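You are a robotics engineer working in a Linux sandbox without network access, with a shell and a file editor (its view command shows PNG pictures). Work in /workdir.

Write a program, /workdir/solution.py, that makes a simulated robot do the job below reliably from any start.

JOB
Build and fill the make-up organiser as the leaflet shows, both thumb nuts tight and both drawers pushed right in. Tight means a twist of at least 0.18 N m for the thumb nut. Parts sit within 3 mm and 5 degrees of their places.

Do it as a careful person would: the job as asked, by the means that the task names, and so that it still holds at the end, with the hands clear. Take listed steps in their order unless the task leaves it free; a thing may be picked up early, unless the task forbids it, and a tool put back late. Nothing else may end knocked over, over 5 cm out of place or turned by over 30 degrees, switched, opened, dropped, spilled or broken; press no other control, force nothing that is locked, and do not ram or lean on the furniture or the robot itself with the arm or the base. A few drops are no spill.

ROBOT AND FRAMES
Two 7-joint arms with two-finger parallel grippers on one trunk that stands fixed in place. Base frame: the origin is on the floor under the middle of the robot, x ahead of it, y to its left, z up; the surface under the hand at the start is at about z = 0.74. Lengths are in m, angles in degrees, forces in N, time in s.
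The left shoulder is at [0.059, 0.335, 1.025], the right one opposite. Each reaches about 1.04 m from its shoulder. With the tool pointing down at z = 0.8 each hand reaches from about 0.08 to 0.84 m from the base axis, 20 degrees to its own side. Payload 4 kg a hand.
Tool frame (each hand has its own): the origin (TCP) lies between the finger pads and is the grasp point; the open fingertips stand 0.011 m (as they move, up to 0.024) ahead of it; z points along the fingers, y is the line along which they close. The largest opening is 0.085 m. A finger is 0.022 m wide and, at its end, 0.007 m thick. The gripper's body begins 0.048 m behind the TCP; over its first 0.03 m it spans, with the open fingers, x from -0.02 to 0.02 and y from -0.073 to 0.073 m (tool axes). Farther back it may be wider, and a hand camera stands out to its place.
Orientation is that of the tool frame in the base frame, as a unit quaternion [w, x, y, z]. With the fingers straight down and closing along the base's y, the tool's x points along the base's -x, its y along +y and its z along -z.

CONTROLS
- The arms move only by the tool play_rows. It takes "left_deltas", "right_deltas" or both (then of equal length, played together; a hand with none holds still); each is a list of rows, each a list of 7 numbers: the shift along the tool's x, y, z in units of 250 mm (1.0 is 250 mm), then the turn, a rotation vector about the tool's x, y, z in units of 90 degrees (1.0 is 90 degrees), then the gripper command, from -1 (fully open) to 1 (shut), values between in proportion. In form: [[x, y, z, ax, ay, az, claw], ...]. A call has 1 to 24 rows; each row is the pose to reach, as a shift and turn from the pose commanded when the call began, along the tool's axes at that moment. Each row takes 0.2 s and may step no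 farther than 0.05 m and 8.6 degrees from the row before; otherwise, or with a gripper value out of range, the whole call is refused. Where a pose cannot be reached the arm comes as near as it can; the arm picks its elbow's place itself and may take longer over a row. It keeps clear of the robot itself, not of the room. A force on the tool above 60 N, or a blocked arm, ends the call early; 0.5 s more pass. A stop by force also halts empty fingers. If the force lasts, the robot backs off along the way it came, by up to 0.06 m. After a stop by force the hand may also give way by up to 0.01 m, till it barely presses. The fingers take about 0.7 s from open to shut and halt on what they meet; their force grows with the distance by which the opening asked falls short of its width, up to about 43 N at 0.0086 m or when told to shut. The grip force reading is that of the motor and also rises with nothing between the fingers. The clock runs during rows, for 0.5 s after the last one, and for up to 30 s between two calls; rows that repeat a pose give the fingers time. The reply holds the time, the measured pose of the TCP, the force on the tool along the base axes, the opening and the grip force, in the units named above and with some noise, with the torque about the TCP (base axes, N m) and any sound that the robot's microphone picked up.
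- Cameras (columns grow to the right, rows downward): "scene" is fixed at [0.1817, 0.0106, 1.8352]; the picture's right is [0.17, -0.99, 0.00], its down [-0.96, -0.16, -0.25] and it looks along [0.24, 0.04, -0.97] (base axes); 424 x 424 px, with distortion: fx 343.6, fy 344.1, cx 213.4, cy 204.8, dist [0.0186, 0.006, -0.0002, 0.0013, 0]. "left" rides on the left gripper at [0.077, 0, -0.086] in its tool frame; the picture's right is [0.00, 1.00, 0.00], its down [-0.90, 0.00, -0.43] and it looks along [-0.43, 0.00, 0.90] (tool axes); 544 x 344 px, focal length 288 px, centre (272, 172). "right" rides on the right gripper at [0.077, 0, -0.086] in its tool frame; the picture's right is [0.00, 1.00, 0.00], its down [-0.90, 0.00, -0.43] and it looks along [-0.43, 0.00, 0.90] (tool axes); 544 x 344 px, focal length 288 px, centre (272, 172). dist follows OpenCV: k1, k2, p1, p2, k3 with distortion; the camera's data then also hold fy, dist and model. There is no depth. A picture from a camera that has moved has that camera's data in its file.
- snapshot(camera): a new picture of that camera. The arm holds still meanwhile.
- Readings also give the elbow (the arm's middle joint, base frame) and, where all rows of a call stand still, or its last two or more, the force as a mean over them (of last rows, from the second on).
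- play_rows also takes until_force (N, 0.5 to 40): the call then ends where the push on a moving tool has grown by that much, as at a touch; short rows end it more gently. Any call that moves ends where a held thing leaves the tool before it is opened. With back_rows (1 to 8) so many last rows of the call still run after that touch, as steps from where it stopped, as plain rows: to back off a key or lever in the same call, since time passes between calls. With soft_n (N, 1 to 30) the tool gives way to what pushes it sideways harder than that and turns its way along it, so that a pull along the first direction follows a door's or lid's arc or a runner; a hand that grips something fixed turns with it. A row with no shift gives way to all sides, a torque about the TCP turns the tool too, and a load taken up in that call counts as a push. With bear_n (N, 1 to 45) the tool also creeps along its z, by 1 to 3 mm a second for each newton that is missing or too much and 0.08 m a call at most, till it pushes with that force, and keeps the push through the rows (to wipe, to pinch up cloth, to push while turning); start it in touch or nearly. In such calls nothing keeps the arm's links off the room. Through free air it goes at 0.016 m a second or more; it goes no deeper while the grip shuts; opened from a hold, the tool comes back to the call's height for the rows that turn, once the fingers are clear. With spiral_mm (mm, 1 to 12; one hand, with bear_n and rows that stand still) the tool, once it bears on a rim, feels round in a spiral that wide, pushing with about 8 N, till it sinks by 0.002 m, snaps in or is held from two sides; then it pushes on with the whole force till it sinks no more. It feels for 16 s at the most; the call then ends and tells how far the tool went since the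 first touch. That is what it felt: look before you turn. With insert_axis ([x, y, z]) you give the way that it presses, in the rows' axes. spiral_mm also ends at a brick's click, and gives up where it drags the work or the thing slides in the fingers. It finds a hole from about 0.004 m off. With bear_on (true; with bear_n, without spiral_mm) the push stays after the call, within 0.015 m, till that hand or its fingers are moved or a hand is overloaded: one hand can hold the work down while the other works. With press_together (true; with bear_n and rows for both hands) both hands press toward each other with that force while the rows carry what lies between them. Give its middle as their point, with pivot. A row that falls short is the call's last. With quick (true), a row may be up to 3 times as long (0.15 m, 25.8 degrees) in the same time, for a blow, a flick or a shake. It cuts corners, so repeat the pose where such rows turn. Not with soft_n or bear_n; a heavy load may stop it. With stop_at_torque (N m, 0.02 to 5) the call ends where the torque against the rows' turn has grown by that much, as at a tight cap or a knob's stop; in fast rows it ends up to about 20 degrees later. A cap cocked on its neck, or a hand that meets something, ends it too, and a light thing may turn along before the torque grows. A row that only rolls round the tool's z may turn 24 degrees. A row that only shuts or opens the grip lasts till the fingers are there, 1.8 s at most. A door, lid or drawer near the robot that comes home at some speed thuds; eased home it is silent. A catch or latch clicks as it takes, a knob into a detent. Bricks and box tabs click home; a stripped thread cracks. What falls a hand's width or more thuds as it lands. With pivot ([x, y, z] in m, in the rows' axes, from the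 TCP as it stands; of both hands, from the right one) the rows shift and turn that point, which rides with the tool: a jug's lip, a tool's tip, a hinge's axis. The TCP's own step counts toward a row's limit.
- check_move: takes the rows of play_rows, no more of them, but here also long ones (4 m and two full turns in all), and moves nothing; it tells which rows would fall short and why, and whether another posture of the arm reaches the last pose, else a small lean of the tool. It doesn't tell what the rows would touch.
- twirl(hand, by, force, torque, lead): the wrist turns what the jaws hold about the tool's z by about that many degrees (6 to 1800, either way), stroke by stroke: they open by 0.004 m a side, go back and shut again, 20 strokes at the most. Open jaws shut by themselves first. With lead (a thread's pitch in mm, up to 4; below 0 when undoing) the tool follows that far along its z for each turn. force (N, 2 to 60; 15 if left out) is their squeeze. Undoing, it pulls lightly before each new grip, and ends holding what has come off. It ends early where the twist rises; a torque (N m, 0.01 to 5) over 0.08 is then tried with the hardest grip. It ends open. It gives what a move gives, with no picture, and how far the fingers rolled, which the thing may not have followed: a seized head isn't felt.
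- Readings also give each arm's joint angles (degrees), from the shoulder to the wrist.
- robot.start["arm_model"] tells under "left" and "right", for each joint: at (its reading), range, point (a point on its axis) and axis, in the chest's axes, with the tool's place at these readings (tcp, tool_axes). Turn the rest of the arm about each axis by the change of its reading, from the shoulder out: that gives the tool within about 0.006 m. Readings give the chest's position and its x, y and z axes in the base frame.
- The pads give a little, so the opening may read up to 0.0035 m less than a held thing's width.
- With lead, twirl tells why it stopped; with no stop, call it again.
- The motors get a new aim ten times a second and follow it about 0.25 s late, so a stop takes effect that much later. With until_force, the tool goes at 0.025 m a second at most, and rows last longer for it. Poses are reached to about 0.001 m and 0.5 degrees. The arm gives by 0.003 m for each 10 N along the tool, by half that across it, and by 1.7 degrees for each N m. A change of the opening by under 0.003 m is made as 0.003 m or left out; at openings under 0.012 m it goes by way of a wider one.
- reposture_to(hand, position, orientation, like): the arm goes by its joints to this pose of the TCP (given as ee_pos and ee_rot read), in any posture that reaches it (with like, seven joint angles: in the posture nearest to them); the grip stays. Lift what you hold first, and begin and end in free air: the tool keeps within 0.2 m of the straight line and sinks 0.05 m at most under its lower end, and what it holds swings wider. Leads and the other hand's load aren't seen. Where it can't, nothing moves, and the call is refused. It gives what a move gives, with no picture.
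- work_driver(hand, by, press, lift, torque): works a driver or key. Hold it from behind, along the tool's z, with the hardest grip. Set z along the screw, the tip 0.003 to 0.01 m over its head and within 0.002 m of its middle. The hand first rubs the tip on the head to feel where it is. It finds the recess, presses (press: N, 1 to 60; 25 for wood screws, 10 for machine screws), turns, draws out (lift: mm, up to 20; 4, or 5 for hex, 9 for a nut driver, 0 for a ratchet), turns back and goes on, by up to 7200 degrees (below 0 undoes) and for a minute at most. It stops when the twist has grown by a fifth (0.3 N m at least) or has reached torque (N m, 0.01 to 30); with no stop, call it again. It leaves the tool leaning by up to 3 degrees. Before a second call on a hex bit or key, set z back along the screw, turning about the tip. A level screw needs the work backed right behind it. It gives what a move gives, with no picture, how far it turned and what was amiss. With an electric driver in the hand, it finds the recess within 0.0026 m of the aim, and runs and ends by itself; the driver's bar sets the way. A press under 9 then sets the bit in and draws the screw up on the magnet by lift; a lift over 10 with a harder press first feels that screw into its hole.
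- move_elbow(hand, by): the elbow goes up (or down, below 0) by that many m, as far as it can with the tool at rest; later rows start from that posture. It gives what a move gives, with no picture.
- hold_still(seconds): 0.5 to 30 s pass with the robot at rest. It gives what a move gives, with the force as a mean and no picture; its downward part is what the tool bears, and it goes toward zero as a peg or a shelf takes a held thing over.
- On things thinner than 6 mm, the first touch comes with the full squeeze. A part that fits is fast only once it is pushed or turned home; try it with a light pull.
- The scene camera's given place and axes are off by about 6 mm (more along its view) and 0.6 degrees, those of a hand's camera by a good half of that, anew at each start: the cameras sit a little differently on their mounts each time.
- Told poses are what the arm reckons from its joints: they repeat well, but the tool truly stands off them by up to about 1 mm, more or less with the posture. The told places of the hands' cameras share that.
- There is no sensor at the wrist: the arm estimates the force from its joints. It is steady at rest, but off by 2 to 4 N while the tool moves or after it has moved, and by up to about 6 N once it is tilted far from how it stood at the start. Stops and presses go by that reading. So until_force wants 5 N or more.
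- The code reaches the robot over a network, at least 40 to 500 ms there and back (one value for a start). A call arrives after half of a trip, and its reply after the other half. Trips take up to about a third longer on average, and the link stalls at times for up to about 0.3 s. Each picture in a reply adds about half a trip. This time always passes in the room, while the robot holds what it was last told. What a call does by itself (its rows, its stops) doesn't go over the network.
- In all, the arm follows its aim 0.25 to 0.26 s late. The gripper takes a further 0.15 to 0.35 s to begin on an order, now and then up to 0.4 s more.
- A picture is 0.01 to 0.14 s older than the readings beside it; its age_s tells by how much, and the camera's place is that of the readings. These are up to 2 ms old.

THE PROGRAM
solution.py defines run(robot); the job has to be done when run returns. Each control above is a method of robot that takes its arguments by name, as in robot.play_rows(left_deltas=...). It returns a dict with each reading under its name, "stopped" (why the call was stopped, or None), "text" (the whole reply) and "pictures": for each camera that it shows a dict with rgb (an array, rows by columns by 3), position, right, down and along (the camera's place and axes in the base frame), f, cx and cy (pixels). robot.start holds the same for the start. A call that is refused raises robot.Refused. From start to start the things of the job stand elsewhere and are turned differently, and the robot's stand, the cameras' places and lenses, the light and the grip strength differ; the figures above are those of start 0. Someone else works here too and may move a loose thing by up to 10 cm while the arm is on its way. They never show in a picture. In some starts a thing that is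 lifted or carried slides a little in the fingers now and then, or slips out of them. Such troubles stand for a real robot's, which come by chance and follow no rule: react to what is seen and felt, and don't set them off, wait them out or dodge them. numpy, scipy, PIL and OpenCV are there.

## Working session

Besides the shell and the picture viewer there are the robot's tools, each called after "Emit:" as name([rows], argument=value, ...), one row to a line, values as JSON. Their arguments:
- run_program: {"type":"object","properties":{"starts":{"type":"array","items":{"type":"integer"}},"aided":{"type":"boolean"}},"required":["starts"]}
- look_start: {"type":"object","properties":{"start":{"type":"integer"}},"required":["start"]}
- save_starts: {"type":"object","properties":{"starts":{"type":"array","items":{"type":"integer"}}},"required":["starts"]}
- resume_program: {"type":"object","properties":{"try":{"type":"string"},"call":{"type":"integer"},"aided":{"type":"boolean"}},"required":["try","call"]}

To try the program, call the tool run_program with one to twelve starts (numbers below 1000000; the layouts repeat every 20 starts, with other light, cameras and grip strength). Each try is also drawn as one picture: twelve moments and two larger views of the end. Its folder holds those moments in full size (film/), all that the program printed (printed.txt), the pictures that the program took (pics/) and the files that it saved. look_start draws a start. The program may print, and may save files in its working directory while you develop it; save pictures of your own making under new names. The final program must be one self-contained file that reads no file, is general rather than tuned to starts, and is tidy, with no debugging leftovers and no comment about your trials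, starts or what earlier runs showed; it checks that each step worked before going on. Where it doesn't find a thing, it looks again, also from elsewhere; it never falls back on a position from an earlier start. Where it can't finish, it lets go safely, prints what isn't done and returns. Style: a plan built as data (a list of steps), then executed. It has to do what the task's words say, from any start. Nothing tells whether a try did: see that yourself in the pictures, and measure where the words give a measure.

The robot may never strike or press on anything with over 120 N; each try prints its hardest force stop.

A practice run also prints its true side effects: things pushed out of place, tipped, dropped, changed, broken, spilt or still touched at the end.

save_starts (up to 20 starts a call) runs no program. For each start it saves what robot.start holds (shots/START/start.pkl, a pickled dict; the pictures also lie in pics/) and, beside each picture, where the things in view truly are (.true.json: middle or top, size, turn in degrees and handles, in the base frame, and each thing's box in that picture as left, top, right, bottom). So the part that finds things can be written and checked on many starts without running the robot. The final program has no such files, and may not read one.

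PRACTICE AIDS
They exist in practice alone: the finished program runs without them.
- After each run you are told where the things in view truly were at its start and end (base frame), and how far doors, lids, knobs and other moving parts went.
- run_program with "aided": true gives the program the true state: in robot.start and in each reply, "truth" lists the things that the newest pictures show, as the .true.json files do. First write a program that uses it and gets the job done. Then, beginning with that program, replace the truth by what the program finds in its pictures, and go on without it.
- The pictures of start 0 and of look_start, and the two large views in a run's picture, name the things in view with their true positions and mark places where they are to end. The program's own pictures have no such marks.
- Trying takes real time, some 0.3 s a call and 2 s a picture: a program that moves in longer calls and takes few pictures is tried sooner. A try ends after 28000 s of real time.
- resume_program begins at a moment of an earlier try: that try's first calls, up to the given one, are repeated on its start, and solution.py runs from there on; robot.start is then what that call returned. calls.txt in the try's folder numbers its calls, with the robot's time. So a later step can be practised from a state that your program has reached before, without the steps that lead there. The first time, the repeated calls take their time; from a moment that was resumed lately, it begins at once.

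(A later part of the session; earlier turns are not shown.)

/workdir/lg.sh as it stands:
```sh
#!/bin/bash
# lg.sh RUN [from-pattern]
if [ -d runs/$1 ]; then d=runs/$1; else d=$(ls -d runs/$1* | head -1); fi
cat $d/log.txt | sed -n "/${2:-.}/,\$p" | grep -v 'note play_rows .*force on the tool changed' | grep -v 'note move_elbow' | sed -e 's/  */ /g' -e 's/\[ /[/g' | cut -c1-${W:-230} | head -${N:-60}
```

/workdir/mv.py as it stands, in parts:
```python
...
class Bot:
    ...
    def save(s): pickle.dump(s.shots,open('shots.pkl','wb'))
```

```bash
cd /workdir; for r in 0 15 16 17 3; do echo "## $r"; grep -E 'way up|mouth|grasp .* (cup|drawer)|refind|examined|DROP' runs/028_start$r/log.txt | sed -e 's/  */ /g' -e 's/\[ /[/g' -e 's/ moved .*//' -e 's/err.*gap/gap/' | grep -v -E "nut|lipstick|deck|wall|mirror|divider" | awk '/DROP/{f=1} f' | cut -c1-100 | head -42; done
```

```text
## 0
620| !! DROP cup [514.29 240.82 868.02 -0.34 0.01 -72.25]
646| mouth 1 0.92 0.27 1.0 [0.7 1.05 1.88]
646| mouth 1 0.96 0.17 1.0 [0.43 0.52 1.03]
646| mouth 1 0.96 0.26 1.0 [0.73 1. 1.22]
646| mouth 1 0.94 0.16 1.0 [0.8 1.07 1.38]
646| mouth 1 0.74 0.22 1.0 [0.28 0.41 0.66]
646| mouth 1 0.92 0.28 1.0 [0.28 0.53 1.8 ]
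646| way up cup 2 [174. 180.]
646| examined True [507.9 215.32 831.37 -0.54 -0.13 93.52]
646| refind cup [507.9 215.32 831.37 -0.54 -0.13 93.52]
651| way up cup 1 [128. 84.]
655| way up cup 1 [90. 56.]
656| grasp left cup gap 0.0363 36 [0. 0. 106.96 180. -0. 0. ]
659| way up cup 1 [90. 56.]
665| way up cup 2 [96. 124.]
665| !! trouble the cup is the other way up
670| way up cup 1 [57. 75.]
670| !! trouble the cup is the other way up
676| way up cup 2 [113. 114.]
680| way up cup 2 [159. 135.]
696| grasp right cup gap 0.0363 36 [0. 0. 106.96 0. 180. 0. ]
817| examined True [560.99 -170.5 749.09 68.16 70.6 71.56]
## 15
679| !! DROP drawer [499.89 149.84 829.07 0.06 -0.21 119.79]
703| mouth 1 0.95 0.32 1.0 [0.26 0.55 0.7 ]
703| mouth 1 0.87 0.38 1.0 [0.18 0.42 0.63]
703| mouth 1 0.8 0.42 1.0 [0.08 0.34 0.44]
703| mouth 1 0.95 0.23 1.0 [0.41 0.61 0.79]
703| mouth 1 0.79 0.24 1.0 [0.15 0.47 0.68]
703| mouth 1 0.92 0.23 1.0 [0.21 0.55 0.69]
703| way up drawer 2 [332. 207.]
703| examined True [549.78 175.15 740.63 -0.91 -0.4 120.25]
703| refind drawer [549.78 175.15 740.63 -0.91 -0.4 120.25]
709| way up drawer 1 [131. 98.]
713| way up drawer 1 [129. 102.]
714| grasp right drawer gap 0.0029 3 [-38.2 -10.04 41.93 122.05 -122.05 10.68]
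717| way up drawer 1 [98. 77.]
723| way up drawer 2 [124. 95.]
727| way up drawer 2 [134. 79.]
731| way up drawer 2 [56. 160.]
733| !! trouble the drawer is the other way up
739| way up drawer 1 [66. 93.]
739| !! trouble the drawer is the other way up
746| way up drawer 2 [142. 84.]
750| way up drawer 2 [160. 105.]
754| way up drawer 2 [144. 38.]
758| way up drawer 2 [141. 84.]
762| way up drawer 2 [154. 56.]
766| way up drawer 2 [138. 92.]
770| way up drawer 2 [77. 67.]
792| grasp left drawer gap 0.0147 15 [0. -42. 36.27 127.28 127.28 0. ]
812| grasp left drawer gap 0.0029 3 [38.2 -10.04 41.93 122.05 -122.05 10.68]
860| grasp right cup gap 0.0363 36 [0. 0. 106.96 0. 180. 0. ]
897| grasp right cup gap 0.0029 3 [-37.7 -5.86 108.11 -116.4 -116.4 -20.53]
904| !! DROP cup [645.66 48.52 868.59 0.52 -0.53 -94.31]
928| mouth 1 0.54 0.22 0.7 [0.2 0.47 0.98]
928| mouth 1 0.4 0.3 0.7 [-0.01 0.52 1.11]
928| mouth 1 0.78 0.29 0.7 [-0.11 1. 1.75]
928| mouth 1 0.36 0.24 0.7 [-0.05 0.42 1.26]
928| mouth 1 0.71 0.22 0.7 [0.57 0.79 0.93]
928| mouth 1 0.82 0.21 0.7 [0.08 0.58 1.63]
928| way up cup 2 [75. 103.]
928| examined True [641.53 6.12 885.31 -103.83 -97.62 -45.18]
928| refind cup [641.53 6.12 885.31 -103.83 -97.62 -45.18]
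932| way up cup 1 [72. 102.]
## 16
667| !! DROP cup [558.5 127.58 956.34 0.12 0.24 -95.28]
693| mouth 1 0.31 0.43 0.0 [0.03 0.22 0.27]
693| mouth 1 0.33 0.23 0.0 [-0. 0.14 0.24]
693| way up cup 2 [158. 175.]
693| examined True [361.5 38.47 765.15 -63.76 78.02 -86.33]
693| refind cup [361.5 38.47 765.15 -63.76 78.02 -86.33]
699| way up cup 1 [73. 53.]
703| way up cup 1 [48. 47.]
704| grasp right cup gap 0.0784 78 [0. -11.6 75. -69.28 -69.28 -69.28]
707| way up cup 1 [37. 45.]
711| way up cup 1 [51. 21.]
716| way up cup 1 [68. 68.]
720| way up cup 1 [41. 55.]
721| !! trouble the cup is the other way up
728| way up cup 1 [2. 44.]
728| !! trouble the cup is the other way up
733| way up cup 1 [59. 20.]
737| way up cup 1 [70. 56.]
741| way up cup 1 [56. 44.]
742| grasp left cup gap 0.0364 36 [0. 0. 106.96 0. 180. 0. ]
747| way up cup 1 [54. 55.]
753| way up cup 2 [101. 86.]
757| way up cup 2 [97. 92.]
774| grasp right cup gap 0.0364 36 [0. 0. 106.96 180. -0. 0. ]
864| examined True [461.87 -50.69 748.79 89.5 -7. -4.9 ]
## 17
736| !! DROP cup [545.39 -242.75 878.17 -0.11 -0.17 97.52]
762| mouth 1 0.94 0.27 1.0 [0.39 1.01 1.59]
762| mouth 1 0.84 0.33 1.0 [0.19 0.31 1.48]
762| mouth 1 0.77 0.37 1.0 [0.05 0.26 0.76]
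762| mouth 1 0.95 0.15 1.0 [0.46 1.07 1.78]
762| mouth 1 0.73 0.22 1.0 [0.28 0.52 1.48]
762| mouth 1 0.91 0.2 1.0 [0.54 0.89 1.68]
762| way up cup 2 [96. 102.]
762| examined True [554.11 -278.52 741.17 -0.42 0.08 -77.35]
762| refind cup [554.11 -278.52 741.17 -0.42 0.08 -77.35]
767| way up cup 1 [125. 68.]
771| way up cup 1 [74. 60.]
772| grasp right cup gap 0.0363 36 [0. 0. 106.96 0. 180. 0. ]
775| way up cup 1 [68. 52.]
780| way up cup 2 [145. 117.]
784| way up cup 2 [100. 102.]
789| way up cup 2 [118. 80.]
794| way up cup 2 [99. 112.]
794| !! trouble the cup is the other way up
801| way up cup 1 [47. 60.]
801| !! trouble the cup is the other way up
808| way up cup 2 [83. 61.]
812| way up cup 2 [113. 61.]
891| examined True [267.83 -306.05 740.5 0.17 0.29 136.08]
## 3
479| !! DROP drawer [543.55 114.83 855.02 -0.1 -0.02 -107.82]
505| mouth -1 0.9 0.34 1.0 [-0.16 -0.12 -0.1 ]
505| mouth -1 0.85 0.39 1.0 [-0.19 -0.13 -0.05]
505| mouth -1 0.9 0.37 1.0 [-0.12 -0.12 -0.07]
505| mouth -1 0.78 0.24 1.0 [-0.12 -0.08 -0.05]
505| mouth -1 0.8 0.23 1.0 [-0.2 -0.1 -0.04]
505| mouth -1 0.93 0.3 1.0 [-0.14 -0.11 -0.08]
505| way up drawer 2 [244. 223.]
505| examined True [449.73 197.83 777.94 -140.54 112.08 -0.69]
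505| refind drawer [449.73 197.83 777.94 -140.54 112.08 -0.69]
509| way up drawer 1 [95. 79.]
513| way up drawer 1 [99. 78.]
514| grasp left drawer gap 0.0148 15 [0. -42. 3.73 -0. 0. 90. ]
517| way up drawer 1 [100. 72.]
522| way up drawer 1 [99. 78.]
526| way up drawer 1 [116. 70.]
530| way up drawer 1 [62. 73.]
531| grasp right drawer gap 0.0029 3 [38.2 -9. 42.15 127.28 127.28 0. ]
536| way up drawer 1 [65. 66.]
543| way up drawer 2 [130. 117.]
547| way up drawer 2 [45. 75.]
549| !! trouble the drawer is the other way up
555| way up drawer 1 [48. 50.]
560| way up drawer 1 [94. 89.]
570| way up drawer 1 [77. 46.]
574| way up drawer 1 [67. 63.]
578| way up drawer 1 [56. 66.]
585| way up drawer 1 [72. 93.]
585| !! trouble the drawer is the other way up
593| way up drawer 2 [90. 74.]
597| way up drawer 2 [108. 145.]
599| !! trouble the drawer is the other way up
605| way up drawer 1 [47. 78.]
605| !! trouble the drawer is the other way up
605| !! FAILED drawer 1 the drawer is the other way up
611| way up drawer 1 [100. 66.]
621| way up drawer 1 [101. 116.]
621| !! trouble the drawer is the other way up
624| way up drawer 1 [105. 136.]
624| !! trouble the drawer is the other way up
629| way up drawer 1 [48. 50.]
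633| way up drawer 1 [33. 26.]
```

```bash
cd /workdir; python - <<'EOF'
from PIL import Image
import glob
for r in (0,16):
    print(sorted(glob.glob(f'runs/028_start{r}/film/*'))[-4:])
print(Image.open('runs/028_start16/film.png').size)
EOF
grep -n -E "force|N\b" runs/028_start19/log.txt | grep -v -E "advance|pushed|spiral" | cut -c1-200 | head; grep -i -E "60 N|force above|overload" runs/028_start19/calls.log | cut -c1-300 | head -3
```

```text
['runs/028_start0/film/08_1217s.png', 'runs/028_start0/film/09_1510s.png', 'runs/028_start0/film/10_1766s.png', 'runs/028_start0/film/11_2096s.png']
['runs/028_start16/film/08_1201s.png', 'runs/028_start16/film/09_1484s.png', 'runs/028_start16/film/10_1824s.png', 'runs/028_start16/film/11_2207s.png']
(1280, 1000)
108:190|    note play_rows left stopped in row 5 (left hand): the force on the tool changed by as much as was asked; the commanded pose now lies on the row's line, as far along as the tool got ["stopp
155:258|    note play_rows left stopped in row 15 (left hand): the force on the tool changed by as much as was asked; the commanded pose now lies on the row's line, as far along as the tool got ["stop
177:312|    note play_rows right stopped in row 1 (right hand): the force on the tool passed its limit at 60 N (the readings are from after the stop); the commanded pose is now the measured one ['stop
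179:313|    note play_rows right None ['stops so far: 1, the hardest at 60 N']
180:314|    note play_rows right None ['stops so far: 1, the hardest at 60 N']
184:315|    note play_rows right None ['stops so far: 1, the hardest at 60 N']
185:316|    note play_rows right None ['stops so far: 1, the hardest at 60 N']
186:317|    note play_rows left None ['stops so far: 1, the hardest at 60 N']
187:318|    note hold_still None None ['stops so far: 1, the hardest at 60 N']
188:320|    note play_rows left None ['stops so far: 1, the hardest at 60 N']
312 547.6 play_rows right {'right_deltas': 1} p[484.1, -17.6, 770.3] F[0.5, -0.2, 0.7] M[0.18, 0.32, 0.0] g0.0227/2.3 q[43, 46, 7, 93, -2, 38, 42] stopped in row 1 (right hand): the force on the tool passed its limit at 60 N (the readings are from after the stop); the commanded pose is now the measu
313 549.4 play_rows right {'right_deltas': 1} p[484.6, -18.1, 770.2] F[0.7, 0.0, 0.0] M[0.15, 0.28, 0.14] g0.072/0.1 q[43, 46, 7, 93, -2, 38, 42]  ['stops so far: 1, the hardest at 60 N']
314 551.6 play_rows right {'right_deltas': 4, 'until_force': 20} p[478.3, -18.5, 807.8] F[1.1, -0.5, -1.5] M[0.25, 0.3, 0.04] g0.072/0.0 q[44, 42, 8, 94, -1, 41, 40]  ['stops so far: 1, the hardest at 60 N']
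```

```bash
cd /workdir; grep -l "FAILED drawer" runs/024_*/log.txt; for f in $(grep -l "FAILED drawer" runs/024_*/log.txt); do echo "## $f"; grep -E 'mouth|grasp .* drawer|refind drawer|DROP drawer|other way|FAILED' $f | sed -e 's/  */ /g' -e 's/\[ /[/g' -e 's/ moved .*//' -e 's/err.*gap/gap/' | awk '/DROP/{f=1} f' | cut -c1-100 | head -30; done; sed -n 20,40p t64.py; grep -n "REVERSIBLE\|^TUBS\|^STANDERS\|^PARTS\|^FRAME_PARTS" src/*.py | cut -c1-170
```

```text
runs/024_start5/log.txt
runs/024_start9/log.txt
## runs/024_start5/log.txt
## runs/024_start9/log.txt
659| !! DROP drawer [456.55 102.34 858.6 17.6 -1.46 -153.77]
678| mouth 1 0.76 0.23 0.0 [0.08 0.17 0.26]
678| refind drawer [389.15 128.61 780.2 -122.57 -7.84 -123.99]
687| grasp left drawer gap 0.0579 58 [42.33 0. 19. -0. -90. -0. ]
778| !! FAILED drawer 2 the drawer isn't where it was
819| mouth 1 0.73 0.52 0.0 [-0.09 -0.05 0.11]
819| mouth -1 0.68 0.22 -0.0 [-0.05 0.35 0.69]
835| mouth 1 0.88 0.12 1.0 [-0.72 0.54 0.8 ]
869| mouth 1 0.98 0.25 1.0 [0.34 0.98 1.64]
869| mouth 1 0.78 0.35 1.0 [0.25 0.64 0.85]
869| mouth 1 0.81 0.34 1.0 [0.17 0.4 1.18]
869| mouth 1 0.92 0.28 1.0 [0.2 0.69 1.71]
883| mouth 1 0.67 0.12 1.0 [0.59 0.78 1.01]
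910| mouth 1 0.67 0.12 1.0 [0.35 0.74 1.88]
914| mouth 1 0.33 0.42 1.0 [0.39 0.5 0.69]
914| mouth 1 0.67 0.12 1.0 [0.45 0.78 1.81]
954| mouth 1 0.63 0.35 0.8 [0.63 0.84 1.16]
954| mouth 1 0.81 0.3 0.8 [1.1 1.18 1.45]
954| mouth 1 0.96 0.28 0.8 [0.23 0.9 1.32]
972| mouth 1 0.84 0.27 1.0 [-0.64 0.34 1.7 ]
976| mouth 1 0.85 0.28 1.0 [-0.64 0.38 1.59]
1111| mouth 1 0.54 0.38 0.2 [-0.14 0.02 0.19]
1111| mouth 1 0.93 0.31 0.2 [-0.21 0.05 0.28]
1111| refind drawer [455.39 -125.49 786.8 -72.07 81.61 57.74]
    d=(out[0][0]-out[0][1])-(out[1][0]-out[1][1])
    print(run[4:],call,kind,'d%.2f f%+.1f'%(np.linalg.norm(v.camera()[:3,3]-apply(t.placed(v.tools),t.shape.middle)),fac*truth),out,d,'' if d>0 else 'WRONG',flush=True)
if __name__=='__main__':
  for a in sys.argv[1:]:
    r,k,tr,*cs=a.split(':')
    for c in cs: test('024_start'+r if len(r)<3 else r,int(c),k,int(tr))
src/c_shapes.py:277:TUBS = {"drawer": DRAWER, "cup": CUP}
src/c_shapes.py:278:REVERSIBLE = ("nut", *TUBS)
src/c_shapes.py:279:FRAME_PARTS = ("wall", "mirror", "divider", "deck")
src/c_shapes.py:280:STANDERS = ("nut", "drawer", "cup", "lipstick")
src/c_shapes.py:281:PARTS = FRAME_PARTS + STANDERS
src/f_find.py:303:    for index, start in enumerate((pose, pose @ upturn(thing)) if thing.kind in REVERSIBLE else ()):
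src/f_find.py:310:    if thing.kind in REVERSIBLE: log("   way up", thing.kind, len(views), support.round())  #dbg
```

```bash
cd /workdir; for d in runs/026_start61 runs/026_start64 runs/028_start{0,3,13,14,15,18}; do echo "## $d $(grep -E 'way up nut|refind nut|DROP nut|nut is the other|grasp .* nut' $d/log.txt | sed -e 's/  */ /g' -e 's/\[ /[/g' -e 's/ moved .*//' -e 's/err.*//' -e 's/^[0-9]*| //' -e 's/way up nut //' -e 's/DROP nut.*/DROP/' -e 's/refind nut \[[^ ]* [^ ]* /refind [/' -e 's/grasp .*/G/' -e 's/trouble the nut is the other way up/FLIP/' | tr '\n' ' ')"; done
```

```text
## runs/026_start61 2 [70. 35.] refind [739.87 -2.1 2.4 -133.49] G G G 
## runs/026_start64 2 [89. 53.] refind [739.48 -2.68 -0.23 103.55] G G 
## runs/028_start0 G G !! DROP 2 [63. 95.] refind [753.47 -108.75 141.34 2.29] 1 [52. 33.] 1 [65. 30.] G 1 [50. 28.] 1 [45. 34.] 1 [23. 4.] G 1 [41. 20.] 2 [68. 38.] 2 [64. 15.] 2 [58. 29.] 
## runs/028_start3 G 2 [77. 35.] refind [740.27 2.3 -0.25 142.35] G 
## runs/028_start13 2 [75. 38.] refind [739.67 -1.18 -2.52 -94.62] G !! DROP 2 [103. 79.] refind [752.42 69.54 -68.09 54.2 ] G 1 [44. 4.] 1 [25. -2.] G 2 [88. 20.] refind [751.33 84.11 38.3 43.13] 1 [62. -19.] G 1 [12. 9.] 1 [17. 40.] !! FLIP 1 [18. 4.] 1 [30. 30.] 1 [36. 25.] G 1 [46. 22.] 2 [64. 35.] 2 [65. 25.] 2 [68. 34.] 
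## runs/028_start14 G !! DROP 2 [67. 39.] refind [739.09 -0.18 0.71 108.24] 1 [45. 21.] 1 [53. 25.] G 1 [37. 23.] 1 [37. 22.] 1 [44. 21.] 1 [49. 17.] G 1 [42. 25.] 2 [67. 36.] 2 [68. 35.] 2 [66. 40.] G 
## runs/028_start15 2 [77. 31.] refind [739.8 -1.23 -0.86 77.68] G G G 2 [79. 39.] refind [740.81 -2.52 1.53 146.75] 1 [46. 19.] 1 [59. 30.] G 1 [52. 28.] 2 [69. 45.] 2 [61. 20.] 2 [71. 17.] 
## runs/028_start18 G !! DROP 2 [68. 37.] refind [796.36 -1.03 -4.76 -71.22] G 1 [58. 14.] 1 [53. 15.] G 2 [80. 26.] refind [798.96 22.03 7.33 -94.93] 1 [23. 15.] 1 [27. 19.] G 1 [25. 9.] 1 [28. 5.] 1 [42. 16.] 1 [49. 12.] G 1 [41. 21.] 2 [56. 31.] 2 [55. 34.] 2 [58. 36.] 
```

```bash
cd /workdir; python - <<'EOF'
from PIL import Image
ims=[Image.open(f'runs/028_start{r}/film.png') for r in (0,15,16,17,3,12)]
print(ims[0].size)
W=Image.new('RGB',(1920,840))
for i,im in enumerate(ims):
    W.paste(im.crop((0,560,640,980)) if i!=2 else im.crop((0,560,640,980)),((i%3)*640,(i//3)*420))
W.save('tmp/m.png')
EOF
```

```text
(1280, 1000)
```

View /workdir/tmp/m.png

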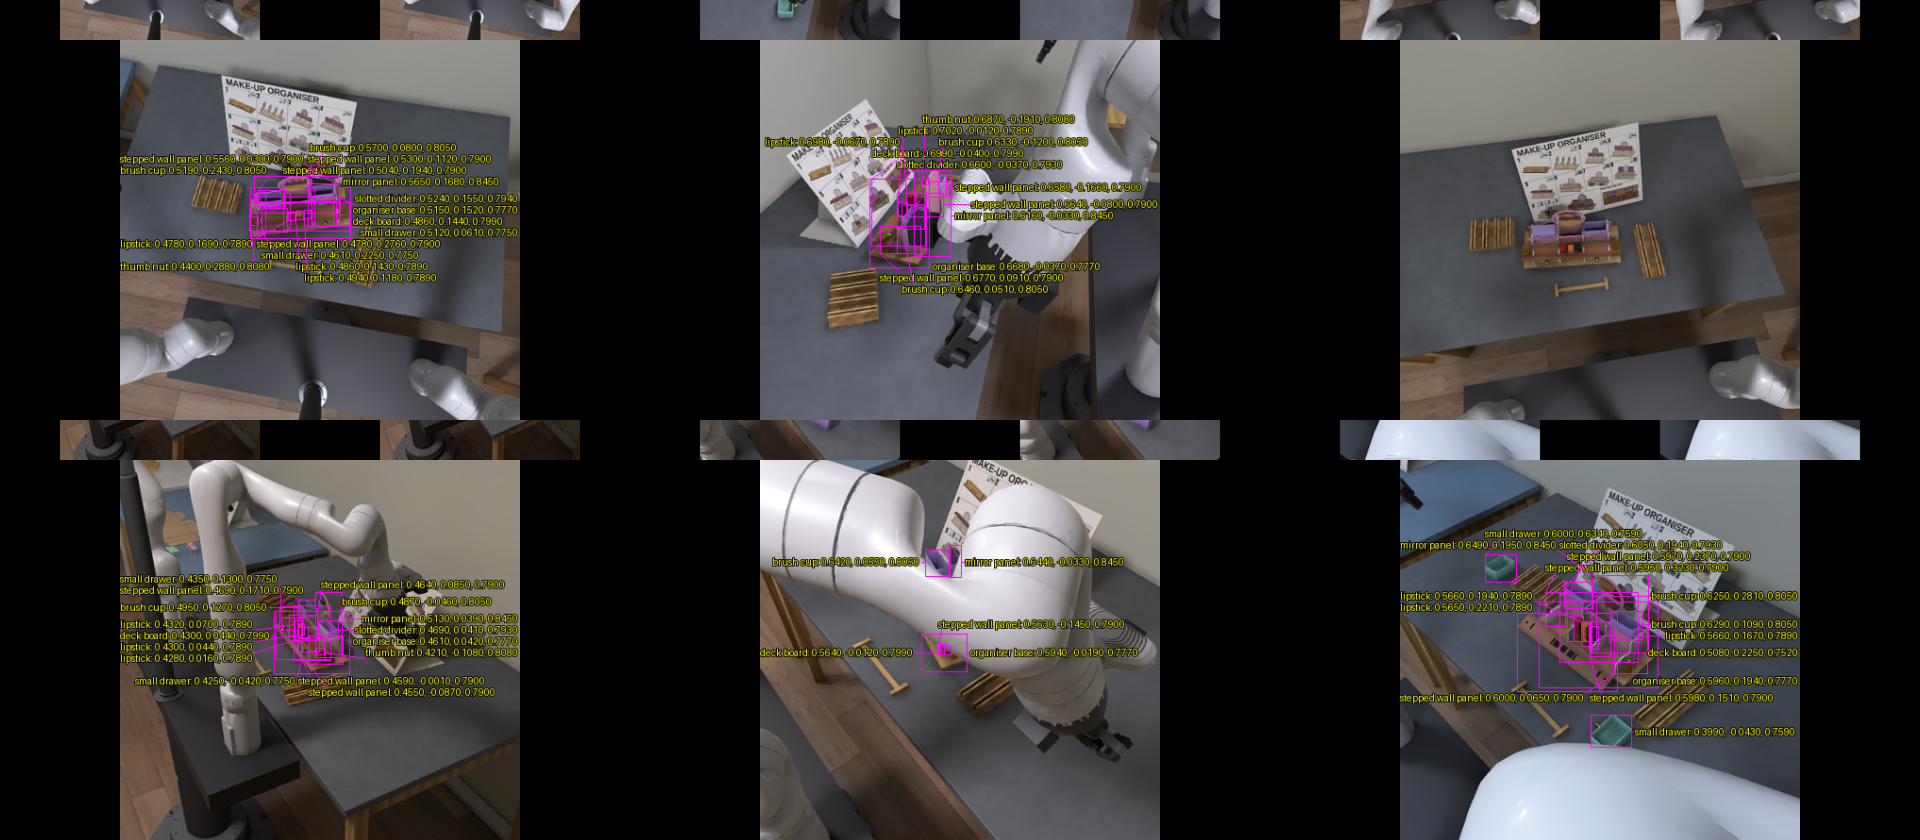

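```bash
cd /workdir; W=150 N=30 ./lg.sh 028_start13 'checkpoint mirror'; echo; grep -B7 -A3 "doesn't stand" runs/028_start12/log.txt | sed -e 's/  */ /g' | cut -c1-150; echo; grep -B6 -A1 "wall has turned" runs/028_start3/log.txt | sed -e 's/  */ /g' | cut -c1-150; python mv2.py 028_start13:235:mirror:2:40 028_start13:235:raw 028_start12:251:wall:2:60
```

```text
232| == checkpoint mirror panel clock 417.0 real 328
235| refit mirror 0.3 [2.75 -3. 0.02 -1.17 0.01 -0.03]
235| doubt panel rack oak
235| !! trouble the mirror isn't where it was
235| == checkpoint trouble clock 423.3 real 336
247| below 0.95 [0.12 0.17 -0.3 0.03 -0.01 -0.03]
247| located False 0.42 0.95 [499.42 -125.73 740. 0. 0.01 179.87]
247| located False 0.41 0.95 [499.35 -125.72 740. 0. 0.01 179.87]
247| located False 0.46 0.95 [499.41 -125.73 740. 0. 0.01 179.87]
247| located False 0.36 0.79 [499.3 -125.77 740. 0. -0. -0.14]
247| located False 0.39 0.95 [499.43 -125.73 740. 0. 0.01 179.87]
291| below 0.91 [-0.17 0.2 -0.56 0.06 -0.04 -0.05]
291| located False 0.5 0.89 [499.63 -125.65 739.98 0. 0.01 179.85]
291| located False 0.45 0.91 [499.69 -125.65 739.98 0. 0.02 179.84]
291| located False 0.47 0.9 [499.67 -125.65 739.98 0. 0.01 179.85]
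291| located False 0.45 0.91 [499.7 -125.65 739.98 0. 0.02 179.84]
291| located False 0.46 0.77 [499.47 -125.81 740. -0. -0. -0.12]
291| doubt mirror pink
291| doubt divider pink
301| below 0.93 [-0.07 -0.05 0.05 -0.02 -0.17 -0.06]
308| below 0.93 [0.56 0.36 -0.48 0.1 -0.09 0.02]
308| examined True [499.1 -148.19 747.26 0.51 0.23 179.85]
308| refind mirror [499.1 -148.19 747.26 0.51 0.23 179.85] moved [0.42 0.51 -0.75 0.15 -0.32 -0.04]
318| below 0.93 [0.19 0.32 0.13 -0.03 0. -0.06]
325| below 0.94 [-0.1 -0.17 -0.41 0.06 -0.16 0.04]
325| examined True [499.6 -103.97 747.53 0.3 0.16 179.87]
325| refind divider [499.6 -103.97 747.53 0.3 0.16 179.87] moved [-0.01 0.3 -0.48 0.1 -0.19 -0.03]
331| refit mirror 0.9 [-2.73 -2.04 -0.01 0.06 -0. 0.43]
335| refit mirror 0.96 [-0.27 0.29 0.04 -0.02 0. -0.2 ]
336| grasp left mirror err [0.08 -0.13 -0.03 0.03 -0.2 0.25] gap 0.0048 5 [1.6 0. 169.07 -0. -170. -0. ]

238| refit mirror 0.9 [-1.06 -0.31 -0.05 -0.11 -0.03 -0.02]
239| grasp left mirror err [ 0.59 0.17 0.12 0.18 -0.14 0.01] gap 0.0049 5 [ 26.6 0. 161.07 -0. -170. -0. ]
242| measure mirror 1 0.94 held [ 0.86 -0.64 -0.34 0.04 0.5 -0.11] 0.0049
242| == checkpoint held mirror panel clock 521.4 real 398
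249| base 0.91 [ 0.48 0.83 1. -0.04 -0.04 -0.03]
249| inspect wall 1 0.79 0.96 [ 0.07 -0.18 4.92 0.91 0.19 -0.57]
249| doubt wall white
251| !! trouble wall 1 doesn't stand as it was put
251| == checkpoint trouble clock 540.2 real 411
263| below 0.95 [-1.42 -0.46 -4.03 -0.83 0.03 0.59]
269| below 0.96 [-0.24 -0.24 -0.61 -0.17 0.09 0.15]

100| == checkpoint wall 2 clock 209.0 real 204
103| refit wall 0.96 [ 0.34 -0.43 -0.36 -0.01 -0.11 0.22]
107| refit wall 0.81 [-0.19 1.21 0.46 0. 0.08 -0.02]
108| grasp left wall err [1.09 0.46 0.2 0.18 0.08 0.14] gap 0.0047 5 [ 0. 28. 68.21 127.28 127.28 0. ]
111| slide? 0.78 0.92 [-9.35 -0.04 11.79 0.02 10.93 0.03]
111| measure wall 1 0.92 held [-8.09 0.23 11.08 0.22 12.13 -0.26] 0.0047
111| !! trouble the wall has turned in the fingers
111| == checkpoint trouble clock 222.5 real 213
```

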